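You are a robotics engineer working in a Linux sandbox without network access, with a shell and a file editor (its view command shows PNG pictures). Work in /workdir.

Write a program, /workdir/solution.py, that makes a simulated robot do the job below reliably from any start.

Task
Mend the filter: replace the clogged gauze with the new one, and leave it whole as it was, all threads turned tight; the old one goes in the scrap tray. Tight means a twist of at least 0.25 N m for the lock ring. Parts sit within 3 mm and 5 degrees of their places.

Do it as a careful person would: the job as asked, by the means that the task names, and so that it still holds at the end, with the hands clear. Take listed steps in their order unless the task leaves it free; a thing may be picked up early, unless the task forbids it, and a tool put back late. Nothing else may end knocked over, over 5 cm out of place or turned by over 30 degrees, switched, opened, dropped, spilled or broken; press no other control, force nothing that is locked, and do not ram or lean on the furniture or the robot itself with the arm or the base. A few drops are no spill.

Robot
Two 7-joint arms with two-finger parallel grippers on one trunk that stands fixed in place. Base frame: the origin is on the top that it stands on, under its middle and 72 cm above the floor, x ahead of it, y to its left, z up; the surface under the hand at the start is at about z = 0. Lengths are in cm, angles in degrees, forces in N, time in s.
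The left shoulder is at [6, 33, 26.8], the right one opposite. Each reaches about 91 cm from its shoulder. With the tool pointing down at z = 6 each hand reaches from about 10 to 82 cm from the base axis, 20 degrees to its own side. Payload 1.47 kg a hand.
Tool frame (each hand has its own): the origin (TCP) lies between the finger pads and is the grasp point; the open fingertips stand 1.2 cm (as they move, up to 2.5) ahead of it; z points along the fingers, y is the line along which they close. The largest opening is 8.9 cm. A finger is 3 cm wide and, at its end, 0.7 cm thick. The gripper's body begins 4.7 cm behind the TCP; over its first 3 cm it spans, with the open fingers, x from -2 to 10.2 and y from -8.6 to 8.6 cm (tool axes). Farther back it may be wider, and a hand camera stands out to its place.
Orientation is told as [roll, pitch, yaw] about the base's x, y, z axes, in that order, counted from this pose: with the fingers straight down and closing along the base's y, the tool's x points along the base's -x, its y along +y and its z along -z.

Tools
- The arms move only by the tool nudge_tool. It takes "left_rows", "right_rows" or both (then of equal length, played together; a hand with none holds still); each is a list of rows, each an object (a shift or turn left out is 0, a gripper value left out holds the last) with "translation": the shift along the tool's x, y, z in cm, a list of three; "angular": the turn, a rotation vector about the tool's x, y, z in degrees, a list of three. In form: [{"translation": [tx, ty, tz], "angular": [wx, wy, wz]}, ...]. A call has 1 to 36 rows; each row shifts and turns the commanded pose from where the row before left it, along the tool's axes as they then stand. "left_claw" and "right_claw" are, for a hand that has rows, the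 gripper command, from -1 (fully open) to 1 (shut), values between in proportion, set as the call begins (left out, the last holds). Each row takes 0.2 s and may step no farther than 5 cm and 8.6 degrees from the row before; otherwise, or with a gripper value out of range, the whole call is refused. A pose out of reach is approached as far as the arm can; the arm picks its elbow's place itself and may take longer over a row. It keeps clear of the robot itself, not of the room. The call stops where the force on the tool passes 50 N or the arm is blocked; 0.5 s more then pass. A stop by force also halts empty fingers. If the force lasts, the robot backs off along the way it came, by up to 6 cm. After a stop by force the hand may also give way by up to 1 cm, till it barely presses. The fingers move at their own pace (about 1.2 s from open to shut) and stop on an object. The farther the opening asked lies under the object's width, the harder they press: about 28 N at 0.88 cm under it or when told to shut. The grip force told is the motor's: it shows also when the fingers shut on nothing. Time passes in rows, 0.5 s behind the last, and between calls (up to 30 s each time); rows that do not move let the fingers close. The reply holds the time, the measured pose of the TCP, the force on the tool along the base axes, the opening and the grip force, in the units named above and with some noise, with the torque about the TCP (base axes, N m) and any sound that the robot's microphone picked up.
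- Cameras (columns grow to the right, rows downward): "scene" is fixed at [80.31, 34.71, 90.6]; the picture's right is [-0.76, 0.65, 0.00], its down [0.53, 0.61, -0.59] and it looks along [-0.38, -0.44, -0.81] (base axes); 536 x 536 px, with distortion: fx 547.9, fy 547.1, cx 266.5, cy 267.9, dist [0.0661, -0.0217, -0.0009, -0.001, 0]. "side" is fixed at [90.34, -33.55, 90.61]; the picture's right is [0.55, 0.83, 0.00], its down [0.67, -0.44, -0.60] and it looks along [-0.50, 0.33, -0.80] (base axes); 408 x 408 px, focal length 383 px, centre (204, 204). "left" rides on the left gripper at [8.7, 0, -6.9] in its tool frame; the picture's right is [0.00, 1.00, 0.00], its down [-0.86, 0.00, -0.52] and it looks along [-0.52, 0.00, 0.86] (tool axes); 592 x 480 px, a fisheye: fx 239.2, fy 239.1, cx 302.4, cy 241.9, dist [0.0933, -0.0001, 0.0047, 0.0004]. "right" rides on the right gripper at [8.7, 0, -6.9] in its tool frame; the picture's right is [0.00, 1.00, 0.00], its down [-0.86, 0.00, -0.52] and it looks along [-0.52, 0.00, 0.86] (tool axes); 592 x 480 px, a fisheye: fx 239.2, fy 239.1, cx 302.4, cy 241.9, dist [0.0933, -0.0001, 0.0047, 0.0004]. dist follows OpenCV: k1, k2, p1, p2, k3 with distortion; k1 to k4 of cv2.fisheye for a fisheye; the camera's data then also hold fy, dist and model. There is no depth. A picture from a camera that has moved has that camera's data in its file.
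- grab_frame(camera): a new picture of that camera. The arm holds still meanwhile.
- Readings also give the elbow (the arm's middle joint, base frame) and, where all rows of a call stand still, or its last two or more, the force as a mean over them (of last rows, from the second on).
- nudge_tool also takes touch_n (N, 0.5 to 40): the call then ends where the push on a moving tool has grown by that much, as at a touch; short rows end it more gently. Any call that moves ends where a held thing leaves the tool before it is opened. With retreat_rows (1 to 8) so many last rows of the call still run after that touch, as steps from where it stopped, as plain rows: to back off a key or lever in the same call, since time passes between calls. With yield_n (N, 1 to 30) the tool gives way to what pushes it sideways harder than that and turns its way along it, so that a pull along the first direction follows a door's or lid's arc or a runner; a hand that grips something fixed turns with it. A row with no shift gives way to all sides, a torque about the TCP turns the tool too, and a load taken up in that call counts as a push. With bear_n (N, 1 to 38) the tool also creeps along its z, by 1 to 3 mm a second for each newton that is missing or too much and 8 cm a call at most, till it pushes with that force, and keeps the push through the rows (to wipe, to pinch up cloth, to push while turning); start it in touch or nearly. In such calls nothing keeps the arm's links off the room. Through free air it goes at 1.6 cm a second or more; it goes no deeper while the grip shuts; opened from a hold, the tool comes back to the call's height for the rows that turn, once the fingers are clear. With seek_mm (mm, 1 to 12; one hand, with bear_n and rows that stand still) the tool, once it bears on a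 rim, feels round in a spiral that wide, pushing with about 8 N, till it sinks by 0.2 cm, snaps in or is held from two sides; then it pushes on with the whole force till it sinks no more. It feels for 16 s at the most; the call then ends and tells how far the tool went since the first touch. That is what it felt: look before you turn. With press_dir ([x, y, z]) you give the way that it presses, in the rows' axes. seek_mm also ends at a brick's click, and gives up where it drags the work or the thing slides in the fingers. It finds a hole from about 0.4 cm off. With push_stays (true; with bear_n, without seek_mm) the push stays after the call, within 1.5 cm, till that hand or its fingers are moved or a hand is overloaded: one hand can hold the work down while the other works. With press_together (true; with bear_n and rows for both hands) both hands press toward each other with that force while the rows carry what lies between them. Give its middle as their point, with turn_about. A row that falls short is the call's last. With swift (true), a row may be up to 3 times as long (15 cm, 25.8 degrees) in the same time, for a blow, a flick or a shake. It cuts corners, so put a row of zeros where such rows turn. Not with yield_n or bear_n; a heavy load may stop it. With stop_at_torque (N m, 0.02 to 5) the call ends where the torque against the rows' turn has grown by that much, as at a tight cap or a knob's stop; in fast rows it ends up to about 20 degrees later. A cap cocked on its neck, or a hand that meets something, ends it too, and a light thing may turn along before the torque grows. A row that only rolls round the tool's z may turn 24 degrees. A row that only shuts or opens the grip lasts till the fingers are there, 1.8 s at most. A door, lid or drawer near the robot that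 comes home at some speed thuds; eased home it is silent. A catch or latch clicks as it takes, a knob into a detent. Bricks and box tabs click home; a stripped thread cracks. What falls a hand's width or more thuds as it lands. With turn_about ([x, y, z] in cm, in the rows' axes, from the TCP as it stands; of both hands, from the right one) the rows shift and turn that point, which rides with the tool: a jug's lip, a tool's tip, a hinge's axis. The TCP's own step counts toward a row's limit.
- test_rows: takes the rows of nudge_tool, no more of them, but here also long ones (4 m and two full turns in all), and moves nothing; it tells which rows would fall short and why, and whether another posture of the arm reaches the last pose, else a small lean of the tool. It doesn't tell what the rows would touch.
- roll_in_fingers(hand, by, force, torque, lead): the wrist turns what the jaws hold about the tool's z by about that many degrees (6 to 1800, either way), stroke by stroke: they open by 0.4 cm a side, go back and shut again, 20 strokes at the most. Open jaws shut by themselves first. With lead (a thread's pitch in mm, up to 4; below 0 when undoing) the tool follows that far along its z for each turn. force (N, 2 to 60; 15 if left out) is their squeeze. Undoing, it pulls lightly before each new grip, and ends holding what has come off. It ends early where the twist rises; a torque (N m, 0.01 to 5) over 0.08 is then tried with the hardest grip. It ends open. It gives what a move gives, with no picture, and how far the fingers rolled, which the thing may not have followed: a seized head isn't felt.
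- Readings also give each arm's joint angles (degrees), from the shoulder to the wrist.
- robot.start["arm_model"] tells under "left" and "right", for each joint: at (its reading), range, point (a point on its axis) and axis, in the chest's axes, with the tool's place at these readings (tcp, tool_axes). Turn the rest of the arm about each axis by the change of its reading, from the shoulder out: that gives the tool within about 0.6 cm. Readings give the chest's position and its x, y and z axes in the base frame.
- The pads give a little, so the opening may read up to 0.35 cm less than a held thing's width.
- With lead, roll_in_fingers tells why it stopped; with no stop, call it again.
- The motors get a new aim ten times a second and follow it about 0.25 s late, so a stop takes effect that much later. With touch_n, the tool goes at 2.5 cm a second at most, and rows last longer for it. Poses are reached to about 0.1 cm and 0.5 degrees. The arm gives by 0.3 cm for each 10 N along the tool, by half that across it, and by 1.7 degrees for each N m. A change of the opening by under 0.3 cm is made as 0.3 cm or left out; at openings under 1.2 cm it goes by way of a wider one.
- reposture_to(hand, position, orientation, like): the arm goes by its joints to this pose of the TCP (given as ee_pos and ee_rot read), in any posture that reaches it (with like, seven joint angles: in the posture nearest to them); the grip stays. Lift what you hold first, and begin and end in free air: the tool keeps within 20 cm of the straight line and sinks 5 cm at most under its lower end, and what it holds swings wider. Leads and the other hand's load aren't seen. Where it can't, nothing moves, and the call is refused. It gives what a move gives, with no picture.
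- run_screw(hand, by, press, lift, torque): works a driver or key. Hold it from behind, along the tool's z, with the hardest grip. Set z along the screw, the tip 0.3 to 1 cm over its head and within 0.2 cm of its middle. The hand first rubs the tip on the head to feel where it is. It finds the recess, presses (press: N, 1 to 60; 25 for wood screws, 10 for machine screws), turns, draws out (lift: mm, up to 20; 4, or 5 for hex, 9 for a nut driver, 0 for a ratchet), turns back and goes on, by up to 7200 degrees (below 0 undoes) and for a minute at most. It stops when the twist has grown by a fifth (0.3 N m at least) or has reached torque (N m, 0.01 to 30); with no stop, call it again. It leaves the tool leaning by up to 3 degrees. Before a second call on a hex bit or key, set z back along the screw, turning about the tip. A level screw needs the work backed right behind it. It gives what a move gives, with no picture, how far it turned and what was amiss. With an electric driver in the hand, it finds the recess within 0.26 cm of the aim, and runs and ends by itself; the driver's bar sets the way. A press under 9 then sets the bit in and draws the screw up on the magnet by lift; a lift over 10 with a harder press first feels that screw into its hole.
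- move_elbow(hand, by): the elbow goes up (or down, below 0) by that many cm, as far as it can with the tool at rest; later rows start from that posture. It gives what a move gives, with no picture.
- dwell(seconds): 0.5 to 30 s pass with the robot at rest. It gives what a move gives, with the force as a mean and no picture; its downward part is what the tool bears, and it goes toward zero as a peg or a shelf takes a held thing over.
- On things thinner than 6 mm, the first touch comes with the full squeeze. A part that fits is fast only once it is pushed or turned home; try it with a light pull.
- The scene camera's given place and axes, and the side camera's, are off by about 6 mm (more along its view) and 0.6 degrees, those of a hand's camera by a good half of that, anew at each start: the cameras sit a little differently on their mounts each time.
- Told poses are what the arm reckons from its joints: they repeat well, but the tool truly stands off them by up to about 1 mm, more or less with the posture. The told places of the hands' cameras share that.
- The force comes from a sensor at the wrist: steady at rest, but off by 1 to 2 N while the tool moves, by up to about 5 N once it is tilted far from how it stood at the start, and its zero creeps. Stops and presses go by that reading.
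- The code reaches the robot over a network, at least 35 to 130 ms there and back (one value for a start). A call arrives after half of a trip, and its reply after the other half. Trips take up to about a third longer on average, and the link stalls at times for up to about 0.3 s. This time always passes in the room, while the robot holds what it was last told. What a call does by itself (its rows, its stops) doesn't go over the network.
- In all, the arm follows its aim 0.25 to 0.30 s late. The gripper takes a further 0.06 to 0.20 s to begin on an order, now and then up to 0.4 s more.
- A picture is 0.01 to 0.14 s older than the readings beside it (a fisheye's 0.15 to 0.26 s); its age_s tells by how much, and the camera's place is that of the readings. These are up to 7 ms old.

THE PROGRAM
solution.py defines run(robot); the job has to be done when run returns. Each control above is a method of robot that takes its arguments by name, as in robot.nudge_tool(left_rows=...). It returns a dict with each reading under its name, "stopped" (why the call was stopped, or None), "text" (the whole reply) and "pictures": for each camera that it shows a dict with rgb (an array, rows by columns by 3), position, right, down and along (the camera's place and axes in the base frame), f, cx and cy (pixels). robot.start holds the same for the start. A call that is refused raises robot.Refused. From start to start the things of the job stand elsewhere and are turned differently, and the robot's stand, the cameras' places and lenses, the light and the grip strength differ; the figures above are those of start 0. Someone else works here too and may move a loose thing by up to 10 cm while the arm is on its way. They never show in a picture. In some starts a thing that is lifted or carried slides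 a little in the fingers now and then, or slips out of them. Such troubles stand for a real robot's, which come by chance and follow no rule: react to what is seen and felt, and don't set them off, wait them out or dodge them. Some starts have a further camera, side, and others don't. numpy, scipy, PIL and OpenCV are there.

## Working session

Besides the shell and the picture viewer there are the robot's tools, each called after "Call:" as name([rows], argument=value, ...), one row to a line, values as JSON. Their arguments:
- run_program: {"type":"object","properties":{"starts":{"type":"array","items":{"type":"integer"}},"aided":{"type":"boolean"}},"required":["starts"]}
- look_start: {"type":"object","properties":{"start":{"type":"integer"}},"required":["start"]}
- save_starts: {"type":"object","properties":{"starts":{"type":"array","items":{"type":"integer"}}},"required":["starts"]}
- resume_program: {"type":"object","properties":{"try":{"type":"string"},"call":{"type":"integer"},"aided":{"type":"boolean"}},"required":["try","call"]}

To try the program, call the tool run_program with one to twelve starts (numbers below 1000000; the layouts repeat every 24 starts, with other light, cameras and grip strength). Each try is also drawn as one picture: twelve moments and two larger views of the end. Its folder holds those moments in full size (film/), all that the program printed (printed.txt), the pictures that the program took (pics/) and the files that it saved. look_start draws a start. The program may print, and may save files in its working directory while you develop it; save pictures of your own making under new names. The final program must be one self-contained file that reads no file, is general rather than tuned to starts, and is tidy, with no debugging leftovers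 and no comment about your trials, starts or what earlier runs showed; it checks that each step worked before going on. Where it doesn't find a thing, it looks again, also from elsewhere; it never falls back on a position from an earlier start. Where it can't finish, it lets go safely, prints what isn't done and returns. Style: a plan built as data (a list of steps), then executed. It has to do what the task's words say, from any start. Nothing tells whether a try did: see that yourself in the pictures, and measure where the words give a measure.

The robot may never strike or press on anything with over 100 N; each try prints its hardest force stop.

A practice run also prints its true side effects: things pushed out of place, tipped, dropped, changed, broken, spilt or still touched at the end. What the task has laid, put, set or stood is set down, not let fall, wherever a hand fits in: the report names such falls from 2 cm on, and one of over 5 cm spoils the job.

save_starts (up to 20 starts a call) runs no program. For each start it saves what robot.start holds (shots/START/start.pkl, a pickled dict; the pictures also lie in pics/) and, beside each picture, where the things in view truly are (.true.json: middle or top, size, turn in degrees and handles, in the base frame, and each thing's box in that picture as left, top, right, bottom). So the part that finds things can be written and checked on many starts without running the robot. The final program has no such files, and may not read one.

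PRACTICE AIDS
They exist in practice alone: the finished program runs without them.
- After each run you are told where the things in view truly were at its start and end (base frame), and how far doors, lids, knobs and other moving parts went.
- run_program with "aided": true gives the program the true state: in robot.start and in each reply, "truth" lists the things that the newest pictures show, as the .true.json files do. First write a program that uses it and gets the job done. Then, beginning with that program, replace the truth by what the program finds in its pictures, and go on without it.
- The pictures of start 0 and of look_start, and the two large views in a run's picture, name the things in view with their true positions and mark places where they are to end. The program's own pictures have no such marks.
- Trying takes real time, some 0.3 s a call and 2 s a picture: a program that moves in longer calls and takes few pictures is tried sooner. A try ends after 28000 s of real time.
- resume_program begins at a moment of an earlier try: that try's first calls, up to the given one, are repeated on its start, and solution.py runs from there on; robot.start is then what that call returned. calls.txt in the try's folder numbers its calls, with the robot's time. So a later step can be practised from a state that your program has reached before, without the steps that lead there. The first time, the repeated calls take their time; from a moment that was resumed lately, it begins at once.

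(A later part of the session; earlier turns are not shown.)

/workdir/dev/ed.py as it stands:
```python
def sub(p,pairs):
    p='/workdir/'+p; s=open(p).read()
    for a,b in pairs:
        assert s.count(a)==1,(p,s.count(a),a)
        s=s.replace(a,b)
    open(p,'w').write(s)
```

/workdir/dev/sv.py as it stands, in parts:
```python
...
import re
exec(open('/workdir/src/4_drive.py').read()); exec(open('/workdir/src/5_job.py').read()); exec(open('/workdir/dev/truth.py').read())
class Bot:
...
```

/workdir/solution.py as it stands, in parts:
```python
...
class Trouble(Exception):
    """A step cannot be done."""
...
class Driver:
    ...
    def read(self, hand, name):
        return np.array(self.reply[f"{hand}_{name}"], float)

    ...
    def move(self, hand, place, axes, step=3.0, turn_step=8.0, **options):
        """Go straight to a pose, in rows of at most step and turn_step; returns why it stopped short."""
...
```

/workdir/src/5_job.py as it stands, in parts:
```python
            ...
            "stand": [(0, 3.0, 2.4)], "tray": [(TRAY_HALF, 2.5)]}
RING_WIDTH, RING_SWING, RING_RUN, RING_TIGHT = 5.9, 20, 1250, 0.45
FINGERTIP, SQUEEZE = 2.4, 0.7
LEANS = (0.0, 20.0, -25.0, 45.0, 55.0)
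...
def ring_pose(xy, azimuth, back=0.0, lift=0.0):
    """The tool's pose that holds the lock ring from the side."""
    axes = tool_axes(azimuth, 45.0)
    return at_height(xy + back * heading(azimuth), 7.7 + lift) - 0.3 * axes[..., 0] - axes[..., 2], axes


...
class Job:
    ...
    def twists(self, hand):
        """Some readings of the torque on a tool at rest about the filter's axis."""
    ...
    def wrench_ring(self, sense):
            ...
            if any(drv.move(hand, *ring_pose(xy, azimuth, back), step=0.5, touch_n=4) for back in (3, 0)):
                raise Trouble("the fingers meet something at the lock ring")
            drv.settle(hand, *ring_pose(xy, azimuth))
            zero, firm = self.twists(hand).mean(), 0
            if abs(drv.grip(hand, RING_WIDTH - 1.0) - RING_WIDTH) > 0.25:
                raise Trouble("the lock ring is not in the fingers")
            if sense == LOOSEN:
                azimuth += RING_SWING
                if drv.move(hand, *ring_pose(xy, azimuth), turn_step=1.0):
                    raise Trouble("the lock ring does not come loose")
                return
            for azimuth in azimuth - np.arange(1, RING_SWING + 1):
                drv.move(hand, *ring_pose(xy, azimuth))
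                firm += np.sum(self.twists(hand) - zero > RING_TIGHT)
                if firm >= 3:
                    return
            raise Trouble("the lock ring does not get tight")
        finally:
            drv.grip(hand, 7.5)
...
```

```bash
cd /workdir; cat > /tmp/e.py <<'EOF'
exec(open('dev/ed.py').read())
sub('src/5_job.py',[
("""                if drv.move(hand, *ring_pose(xy, azimuth), turn_step=1.0):
                    raise Trouble("the lock ring does not come loose")
""","""                if (drv.move(hand, *ring_pose(xy, azimuth), turn_step=1.0)
                        or np.abs(self.twists(hand) - zero).max() > RING_FREE):
                    raise Trouble("the lock ring does not come loose")
"""),
("""RING_WIDTH, RING_SWING, RING_RUN, RING_TIGHT = 5.9, 20, 1250, 0.45
""","""RING_WIDTH, RING_SWING, RING_RUN = 5.9, 20, 1250
RING_FREE, RING_TIGHT = 0.2, 0.45  # N m
"""),
])
EOF
python3 /tmp/e.py; sh dev/build.sh; awk 'length>120' solution.py | wc -l; diff dev/good_056.py solution.py
```

```text
0
603c603,604
<     "gauze": {tilt: (z, [(1.17, 2.9, 2.9), (1.42, 2.9, -2.9), (1.17, -2.9, -2.9)]) for tilt, z in ((0, 2.9), (90, 1.45))},
---
>     "gauze": {tilt: (z, [(1.17, 2.9, 2.9), (1.42, 2.9, -2.9), (1.17, -2.9, -2.9)])
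>               for tilt, z in ((0, 2.9), (90, 1.45))},
813c814,815
<         return Space(self.arms[work.hand], self.room, self.balls(idle, self.homes[idle]), balls_of(work.shape), work.near)
---
>         parked = self.balls(idle, self.homes[idle])
>         return Space(self.arms[work.hand], self.room, parked, balls_of(work.shape), work.near)
896c898,899
< RING_WIDTH, RING_SWING, RING_RUN, RING_TIGHT = 5.9, 20, 1250, 0.45
---
> RING_WIDTH, RING_SWING, RING_RUN = 5.9, 20, 1250
> RING_FREE, RING_TIGHT = 0.2, 0.45  # N m
1210c1213,1214
<                 work = self.part_work(hold, part.name, top[:2], yaws)._replace(needed=-1.7)
---
>                 work = self.part_work(hold, part.name, top[:2], yaws)
>                 work = work._replace(shape=hand_shape(opening(hold)), needed=-1.7)
1347,1348c1351,1352
<             drv.glide(hand, [pose(lift, radius * min(8 * s, 1, 8 - 8 * s) * heading(720 * s), np.interp(s, (0, 1), twists))
<                              for s in shares])
---
>             offsets = [radius * min(8 * s, 1, 8 - 8 * s) * heading(720 * s) for s in shares]
>             drv.glide(hand, [pose(lift, *aside) for aside in zip(offsets, np.interp(shares, (0, 1), twists))])
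1366a1371,1372
>         drv.rest()
>         idle = drv.read(hand, "contact_force")
1369c1375
<         aside = self.feel_in(pose, play, self.lift_from(pose) + 0.35 * bool(drv.reply["stopped"]))
---
>         aside = self.feel_in(pose, play, self.lift_from(pose) + 0.35 * bool(drv.reply["stopped"]), idle)
1386c1392
<     def feel_in(self, pose, play, lift, centre=0.0, size=1.0):
---
>     def feel_in(self, pose, play, lift, idle, centre=0.0, size=1.0):
1389c1395,1396
<         Where it bears higher, it is tried a little aside; once it is partly in, by less."""
---
>         Where it bears higher, it is tried the way that a rim pushes it (idle is the force in free air),
>         or else a little aside; once it is partly in, by less."""
1392,1403c1399,1416
<             aside = centre + size * offset, twist * (self.hold.lean == 0)
<             drv.settle(hand, *pose(lift, *aside), within=0.05 if size == 1 else 0.3)
<             if not any(drv.move(hand, *pose(low, *aside), step=step, touch_n=2)
<                        for low, step in ((max(lift - 1.3, -0.7), 0.08), (-1.5, 0.15))):
<                 return None
<             short = self.lift_from(pose)
<             if short < play:
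<                 return aside
<             drv.move(hand, *pose(short + 0.35, *aside), step=0.1)
<             if short < lift - 1.3:
<                 return self.feel_in(pose, play, short + 0.35, aside[0], 0.7 * size)
<             lift = short + 0.35
---
>             offset, twist = centre + size * offset, twist * (self.hold.lean == 0)
>             for _ in range(3):
>                 drv.settle(hand, *pose(lift, offset, twist), within=0.05 if size == 1 else 0.3)
>                 if not any(drv.move(hand, *pose(low, offset, twist), step=step, touch_n=2)
>                            for low, step in ((max(lift - 1.3, -0.7), 0.08), (-1.5, 0.15))):
>                     return None
>                 short, push = self.lift_from(pose), (drv.read(hand, "contact_force") - idle)[:2]
>                 if short < play:
>                     return offset, twist
>                 guided = np.linalg.norm(push) > 0.4
>                 if guided:
>                     offset = (drv.pose(hand)[0] - pose(0)[0])[:2] + 0.06 * push / np.linalg.norm(push)
>                 drv.move(hand, *pose(short + 0.35, offset, twist), step=0.1)
>                 if short < lift - 1.3:
>                     return self.feel_in(pose, play, short + 0.35, idle, offset, 0.7 * size)
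>                 lift = short + 0.35
>                 if not guided:
>                     break
1462c1475,1476
<                 if drv.move(hand, *ring_pose(xy, azimuth), turn_step=1.0):
---
>                 if (drv.move(hand, *ring_pose(xy, azimuth), turn_step=1.0)
>                         or np.abs(self.twists(hand) - zero).max() > RING_FREE):
1473c1487,1488
<             drv.move(hand, *ring_pose(xy, azimuth, 3, max(drv.pose(hand)[0][2] - ring_pose(xy, 0.0)[0][2], 0)), step=1.0)
---
>             lift = max(drv.pose(hand)[0][2] - ring_pose(xy, azimuth)[0][2], 0)
>             drv.move(hand, *ring_pose(xy, azimuth, 3, lift), step=1.0)
1529c1544
<             with suppress(Trouble):
---
>             with suppress(Trouble, self.drv.robot.Refused):
```

Call:
run_program(starts=[156,157,158,159,160,161,162,163,164,165,166,167], aided=false)

```text
start 156: the program ran to its end; ended at 995 s after 625 calls; force stops 0; side effects: none; picture: runs/075_start156/film.png
truly, at the start (base frame, cm): gauze middle [21.0, -4.9, 2.9], turned -67.0 degrees; filter canister middle [16.0, 20.0, 11.3], turned 90.0 degrees; magnet rod middle [16.0, 20.0, 13.9], turned 90.0 degrees; lock ring middle [16.0, 20.0, 7.3], turned 90.0 degrees; scrap top [18.4, 45.7, 0.4], turned 72.0 degrees
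truly, at the end (base frame, cm): gauze middle [16.0, 19.9, 9.9], turned -143.0 degrees; flow baffle middle [16.0, 20.0, 13.0], turned 1.0 degrees; filter canister middle [16.1, 20.0, 11.3], turned -136.0 degrees; magnet rod middle [16.0, 20.1, 13.9], turned 91.0 degrees; lock ring middle [16.0, 20.0, 7.3], turned -26.0 degrees; clogged gauze middle [18.0, 44.8, 3.3], turned 174.0 degrees; scrap top [18.4, 45.7, 0.4], turned 72.0 degrees
Trouble with the step 'fit the flow baffle': the flow baffle is not in the fingers.
Trouble with the step 'fit the flow baffle': the spot for the flow baffle is not as it was thought to be.
The filter is mended.

start 157: the program ran to its end; ended at 852 s after 539 calls; force stops 0; side effects: none; picture: runs/075_start157/film.png
truly, at the start (base frame, cm): gauze middle [14.5, 4.4, 2.9], turned 113.0 degrees; filter canister middle [16.0, 20.0, 11.3], turned 90.0 degrees; magnet rod middle [16.0, 20.0, 13.9], turned 90.0 degrees; lock ring middle [16.0, 20.0, 7.3], turned 90.0 degrees; scrap top [12.4, 51.6, 0.4], turned 92.0 degrees; magnet stand middle [12.0, -4.0, 1.5], turned 90.0 degrees
truly, at the end (base frame, cm): gauze middle [16.1, 20.1, 9.9], turned 23.0 degrees; filter canister middle [16.1, 20.0, 11.3], turned 152.0 degrees; magnet rod middle [16.0, 20.0, 13.9], turned 91.0 degrees; lock ring middle [16.0, 20.0, 7.3], turned -31.0 degrees; clogged gauze middle [11.9, 52.0, 3.3], turned 127.0 degrees; scrap top [12.4, 51.6, 0.4], turned 92.0 degrees; scrap tray middle [12.4, 51.6, 1.3], turned 92.0 degrees
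The filter is mended.

start 158: the program ran to its end; ended at 1151 s after 676 calls; force stops 0; side effects: none; picture: runs/075_start158/film.png
truly, at the start (base frame, cm): gauze middle [21.9, -28.6, 2.9], turned -142.0 degrees; filter canister middle [11.0, 15.0, 11.3], turned 90.0 degrees; magnet rod middle [11.0, 15.0, 13.9], turned 90.0 degrees; lock ring middle [11.0, 15.0, 7.3], turned 90.0 degrees; scrap top [9.1, 50.0, 0.4], turned 60.0 degrees; scrap tray middle [9.1, 50.0, 1.3], turned 60.0 degrees
truly, at the end (base frame, cm): gauze middle [11.1, 15.0, 9.9], turned 129.0 degrees; flow baffle middle [11.1, 15.1, 13.0], turned -2.0 degrees; filter canister middle [11.1, 15.0, 11.3], turned 89.0 degrees; magnet rod middle [11.0, 15.0, 13.9], turned -75.0 degrees; lock ring middle [11.0, 15.0, 7.3], turned -113.0 degrees; clogged gauze middle [9.0, 50.1, 3.3], turned -158.0 degrees; scrap top [9.1, 50.0, 0.4], turned 60.0 degrees; scrap tray middle [9.1, 50.0, 1.3], turned 60.0 degrees
Trouble with the step 'fit the flow baffle': the flow baffle is not in the fingers.
Trouble with the step 'fit the flow baffle': the spot for the flow baffle is not as it was thought to be.
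The filter is mended.

start 159: the simulator could not run this start; take another

start 160: the program ran to its end; ended at 852 s after 496 calls; force stops 0; side effects: none; picture: runs/075_start160/film.png
truly, at the start (base frame, cm): gauze middle [54.0, -56.5, 2.9], turned 173.0 degrees; filter canister middle [41.0, -15.0, 11.3], turned 90.0 degrees; magnet rod middle [41.0, -15.0, 13.9], turned 90.0 degrees; lock ring middle [41.0, -15.0, 7.3], turned 90.0 degrees; scrap top [43.5, 9.3, 0.4], turned 94.0 degrees; leaflet middle [19.9, 1.2, 13.3], turned 103.0 degrees; magnet stand middle [37.0, -39.0, 1.5], turned 90.0 degrees; scrap tray middle [43.5, 9.3, 1.3], turned 94.0 degrees
truly, at the end (base frame, cm): gauze middle [41.0, -15.0, 9.9], turned 173.0 degrees; filter canister middle [41.0, -15.0, 11.3], turned 35.0 degrees; magnet rod middle [41.0, -15.0, 13.9], turned -61.0 degrees; lock ring middle [41.0, -15.0, 7.3], turned 29.0 degrees; clogged gauze middle [43.1, 9.0, 3.3], turned -119.0 degrees; scrap top [43.5, 9.3, 0.4], turned 94.0 degrees
The filter is mended.

start 161: the program ran to its end; ended at 1098 s after 739 calls; force stops 0; side effects: none; picture: runs/075_start161/film.png
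truly, at the start (base frame, cm): gauze middle [4.2, 49.7, 2.9], turned 86.0 degrees; filter canister middle [9.0, 15.0, 11.3], turned -90.0 degrees; magnet rod middle [9.0, 15.0, 13.9], turned -90.0 degrees; lock ring middle [9.0, 15.0, 7.3], turned -90.0 degrees; scrap top [2.7, -16.7, 0.4], turned -125.0 degrees; leaflet middle [38.3, -2.2, 13.3], turned -107.0 degrees; magnet stand middle [13.0, 39.0, 1.5], turned -90.0 degrees
truly, at the end (base frame, cm): gauze middle [9.0, 15.1, 9.9], turned -15.0 degrees; flow baffle middle [9.0, 15.0, 13.0], turned -90.0 degrees; filter canister middle [9.0, 15.1, 11.3], turned -91.0 degrees; magnet rod middle [9.0, 15.0, 13.9], turned -91.0 degrees; lock ring middle [9.0, 15.0, 7.3], turned 64.0 degrees; clogged gauze middle [3.2, -16.9, 3.3], turned -30.0 degrees; scrap top [2.7, -16.7, 0.4], turned -125.0 degrees
The filter is mended.

start 162: the program ran to its end; ended at 815 s after 501 calls; force stops 0; side effects: none; picture: runs/075_start162/film.png
truly, at the start (base frame, cm): gauze middle [34.2, -22.5, 2.9], turned -5.0 degrees; filter canister middle [41.0, -5.0, 11.3], turned 90.0 degrees; magnet rod middle [41.0, -5.0, 13.9], turned 90.0 degrees; lock ring middle [41.0, -5.0, 7.3], turned 90.0 degrees; scrap top [50.3, 32.0, 0.4], turned 85.0 degrees; leaflet middle [23.0, 23.9, 13.3], turned 88.0 degrees; magnet stand middle [37.0, -29.0, 1.5], turned 90.0 degrees
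truly, at the end (base frame, cm): gauze middle [41.0, -5.0, 9.9], turned -65.0 degrees; filter canister middle [41.0, -5.1, 11.3], turned 171.0 degrees; magnet rod middle [41.1, -5.1, 13.9], turned 164.0 degrees; lock ring middle [41.0, -5.0, 7.3], turned 143.0 degrees; clogged gauze middle [50.0, 32.0, 3.3], turned -177.0 degrees; scrap top [50.3, 32.0, 0.4], turned 85.0 degrees
The filter is mended.

start 163: the program ran to its end; ended at 1017 s after 655 calls; force stops 0; side effects: none; picture: runs/075_start163/film.png
truly, at the start (base frame, cm): gauze middle [1.7, 8.6, 2.9], turned 93.0 degrees; filter canister middle [9.0, -15.0, 11.3], turned -90.0 degrees; magnet rod middle [9.0, -15.0, 13.9], turned -90.0 degrees; lock ring middle [9.0, -15.0, 7.3], turned -90.0 degrees; scrap top [4.6, -48.8, 0.4], turned -118.0 degrees; leaflet middle [31.9, -32.4, 13.3], turned -77.0 degrees; magnet stand middle [13.0, 9.0, 1.5], turned -90.0 degrees
truly, at the end (base frame, cm): gauze middle [9.0, -15.1, 9.9], turned 124.0 degrees; filter canister middle [9.0, -15.0, 11.3], turned -79.0 degrees; magnet rod middle [9.1, -15.0, 13.9], turned -89.0 degrees; lock ring middle [9.0, -15.0, 7.3], turned 66.0 degrees; clogged gauze middle [5.0, -49.0, 3.3], turned 96.0 degrees; scrap top [4.6, -48.8, 0.4], turned -118.0 degrees; scrap tray middle [4.6, -48.8, 1.3], turned -118.0 degrees
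Trouble with the step 'tighten the lock ring': the fingers meet something at the lock ring.
The filter is mended.

start 164: the program ran to its end; ended at 928 s after 564 calls; force stops 0; side effects: none; picture: runs/075_start164/film.png
truly, at the start (base frame, cm): gauze middle [22.1, -3.3, 2.9], turned -66.0 degrees; filter canister middle [11.0, 10.0, 11.3], turned 90.0 degrees; magnet rod middle [11.0, 10.0, 13.9], turned 90.0 degrees; lock ring middle [11.0, 10.0, 7.3], turned 90.0 degrees; scrap top [11.2, 49.0, 0.4], turned 96.0 degrees
truly, at the end (base frame, cm): gauze middle [11.1, 9.9, 9.9], turned -43.0 degrees; filter canister middle [11.0, 10.1, 11.3], turned 20.0 degrees; magnet rod middle [11.0, 10.0, 13.9], turned 90.0 degrees; lock ring middle [11.0, 10.0, 7.3], turned -61.0 degrees; clogged gauze middle [11.0, 49.1, 3.3], turned -165.0 degrees; scrap top [11.2, 49.0, 0.4], turned 96.0 degrees; scrap tray middle [11.2, 49.0, 1.3], turned 96.0 degrees
The filter is mended.

start 165: the program ran to its end; ended at 1019 s after 604 calls; force stops 0; side effects: none; picture: runs/075_start165/film.png
truly, at the start (base frame, cm): gauze middle [3.4, -16.8, 2.9], turned 86.0 degrees; filter canister middle [6.0, 15.0, 11.3], turned 90.0 degrees; magnet rod middle [6.0, 15.0, 13.9], turned 90.0 degrees; lock ring middle [6.0, 15.0, 7.3], turned 90.0 degrees; scrap top [1.0, 50.0, 0.4], turned 103.0 degrees
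truly, at the end (base frame, cm): gauze middle [6.1, 15.0, 9.9], turned 116.0 degrees; filter canister middle [6.1, 15.0, 11.3], turned 92.0 degrees; magnet rod middle [6.1, 15.0, 13.9], turned 90.0 degrees; lock ring middle [6.0, 15.0, 7.3], turned -163.0 degrees; clogged gauze middle [1.1, 50.0, 3.3], turned -71.0 degrees; scrap top [1.0, 50.0, 0.4], turned 103.0 degrees; scrap tray middle [1.0, 50.0, 1.3], turned 103.0 degrees
The filter is mended.

start 166: the program ran to its end; ended at 893 s after 550 calls; force stops 0; side effects: none; picture: runs/075_start166/film.png
truly, at the start (base frame, cm): gauze middle [30.0, 4.1, 2.9], turned -32.0 degrees; filter canister middle [16.0, 20.0, 11.3], turned 90.0 degrees; magnet rod middle [16.0, 20.0, 13.9], turned 90.0 degrees; lock ring middle [16.0, 20.0, 7.3], turned 90.0 degrees; scrap top [20.8, 41.4, 0.4], turned 97.0 degrees; scrap tray middle [20.8, 41.4, 1.3], turned 97.0 degrees
truly, at the end (base frame, cm): gauze middle [16.1, 20.0, 9.9], turned -107.0 degrees; flow baffle middle [16.0, 20.0, 13.0], turned 89.0 degrees; filter canister middle [16.0, 20.0, 11.3], turned 85.0 degrees; magnet rod middle [16.0, 20.0, 13.9], turned 91.0 degrees; lock ring middle [16.0, 20.0, 7.3], turned -132.0 degrees; clogged gauze middle [21.0, 41.0, 3.3], turned -157.0 degrees; scrap top [20.8, 41.4, 0.4], turned 97.0 degrees
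The filter is mended.

start 167: the program ran to its end; ended at 1248 s after 759 calls; force stops 0; side effects: none; picture: runs/075_start167/film.png
truly, at the start (base frame, cm): gauze middle [24.4, -0.1, 2.9], turned -1.0 degrees; filter canister middle [16.0, 20.0, 11.3], turned 90.0 degrees; magnet rod middle [16.0, 20.0, 13.9], turned 90.0 degrees; lock ring middle [16.0, 20.0, 7.3], turned 90.0 degrees; scrap top [17.4, 47.1, 0.4], turned 72.0 degrees; magnet stand middle [12.0, -4.0, 1.5], turned 90.0 degrees
truly, at the end (base frame, cm): 
Trouble with the step 'fit the new gauze': the part has slipped from the right hand.
Trouble with the step 'fit the new gauze': the part has slipped from the left hand.
Trouble with the step 'fit the new gauze': the part has slipped from the left hand.
The filter is mended.
```

View /workdir/runs/075_start167/film.png

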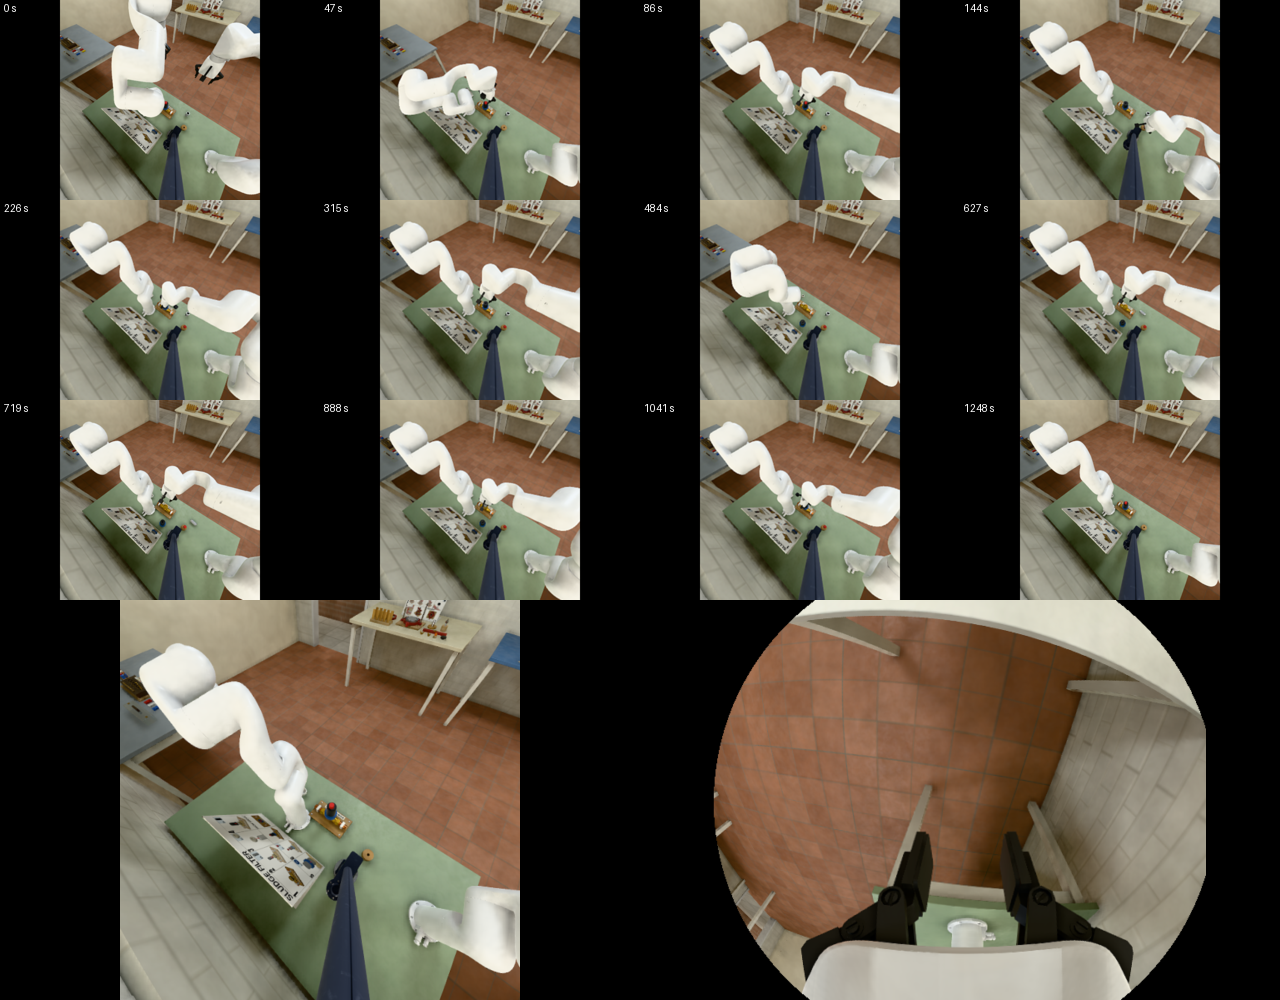

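```bash
cd /workdir; cmp solution.py runs/075_start167/solution.py && cp solution.py dev/good_075.py; for s in 156 158 163 167; do echo $s; paste -d: <(grep grab_frame runs/075_start$s/calls.txt | awk '{print $1}') <(ls runs/075_start$s/pics | grep png | grep -v ^000 | sort -n | sed 's/.png//') | tail -n +22 | tr '\n' ' '; echo; done; grep -h -B3 -A3 "not in the fingers" runs/04*/printed.txt runs/05[0-4]*/printed.txt | head -30
```

```text
156
202:238_right 215:252_right 221:258_right 237:276_right 240:279_right 256:296_right 267:308_left 288:330_left 302:345_left 311:355_right 330:375_right 343:388_right 347:393_right 360:406_right 365:412_right 367:414_scene 369:416_right 371:418_left 373:420_side 375:422_left 386:433_left 389:437_left 392:440_left 403:451_right 424:473_right 441:491_right 446:496_right 466:517_right 480:532_right 484:536_right 540:594_right 558:613_right 589:645_right 604:660_right 621:678_right 
158
233:272_right 248:288_right 253:294_right 269:311_right 273:315_right 285:328_right 296:339_left 311:355_left 323:368_left 330:376_right 345:391_right 388:436_right 392:440_right 407:456_right 412:461_right 414:463_scene 416:465_right 418:467_left 420:469_side 422:471_left 433:482_left 436:485_left 439:489_left 450:500_right 466:517_right 483:534_right 488:540_right 501:553_right 515:568_right 519:572_right 593:649_right 630:687_left 643:700_left 672:730_left 
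163
241:280_left 260:300_left 264:304_left 280:321_left 285:327_left 299:341_left 310:353_right 326:370_right 338:383_right 349:394_left 369:415_left 388:435_left 395:442_left 409:457_left 430:479_left 434:483_left 448:498_left 466:516_left 472:523_left 546:600_left 558:612_left 575:630_left 618:674_left 631:687_left 650:707_left 
167
203:240_right 218:256_right 222:260_right 238:278_right 244:284_right 258:299_right 269:311_left 284:327_left 296:339_left 305:349_right 329:374_right 331:376_scene 333:378_right 335:380_left 337:382_side 339:384_left 350:395_left 353:399_left 356:402_left 380:428_right 382:430_scene 384:432_right 386:434_left 388:436_side 390:438_left 401:449_left 404:452_left 407:456_left 431:481_right 433:483_scene 435:485_right 437:487_left 439:489_side 441:491_left 444:494_right 456:506_left 459:510_left 462:513_left 493:545_right 507:560_right 512:565_right 532:585_right 553:607_right 559:613_right 572:627_right 593:648_right 597:652_right 612:668_right 626:682_right 631:687_right 686:744_right 721:780_right 738:797_right 755:815_right 
Trouble with the step 'fit the flow baffle': the flow baffle is not in the fingers.
Trouble with the step 'fit the flow baffle': the spot for the flow baffle is not as it was thought to be.
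The filter is mended.
calls 654 t 1099 cpu 52
```

```bash
cd /workdir && ls && ls dev src && cmp solution.py dev/good_075.py && wc solution.py && ls runs | tail -30
```

```text
dev
pics
runs
shots
solution.py
src
src_v1
src_v2
src_v3
src_v4
start0
view
dev:
aid.py
build.sh
cam0.py
col.py
common.py
e1.py
e10.py
e11.py
e12.py
e13.py
e14.py
e15.py
e16.py
e17.py
e18.py
e19.py
e2.py
e20.py
e21.py
e22.py
e3.py
e4.py
e5.py
e6.py
e7.py
e8.py
e9.py
ed.py
f1.py
f2.py
f3.py
f4.py
f5.py
fake.py
fit1.py
fit2.py
fkcheck.py
g1.py
g2.py
g3.py
g4.py
g5.py
g6.py
g7.py
g8.py
g9.py
good_056.py
good_075.py
h1.py
h2.py
h3.py
held.py
kin0.py
lib.py
list.py
mk.sh
mont.py
old_feel.py
ov.py
ov2.py
prof.py
r1.py
r2.py
r3.py
rect.py
rooms.pkl
shape.py
sheet.py
sv.py
t1.py
t2.py
t2b.py
t3.py
t4.py
t5.py
t6.py
t7.py
t8.py
t9.py
tab.py
tile.py
truth.py
x0.py
x1.py
x2.py
x3.py
x4.py
x5.py
x6.py
x_feel.py
x_state.py
x_tight.py
y1.py
y2.py
y3.py

src:
1_body.py
2_room.py
3_sight.py
4_drive.py
5_job.py
 1585  9956 81695 solution.py
057_start142
057_start143
058_start142
059_start137
060_start142
061_start137
062_start142
063_start142
064_start143
065_start143
066_start135
067_start143
068_start143
069_start124
070_start124
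071_start124
072_start124
073_start124
074_start124
075_start156
075_start157
075_start158
075_start160
075_start161
075_start162
075_start163
075_start164
075_start165
075_start166
075_start167
```

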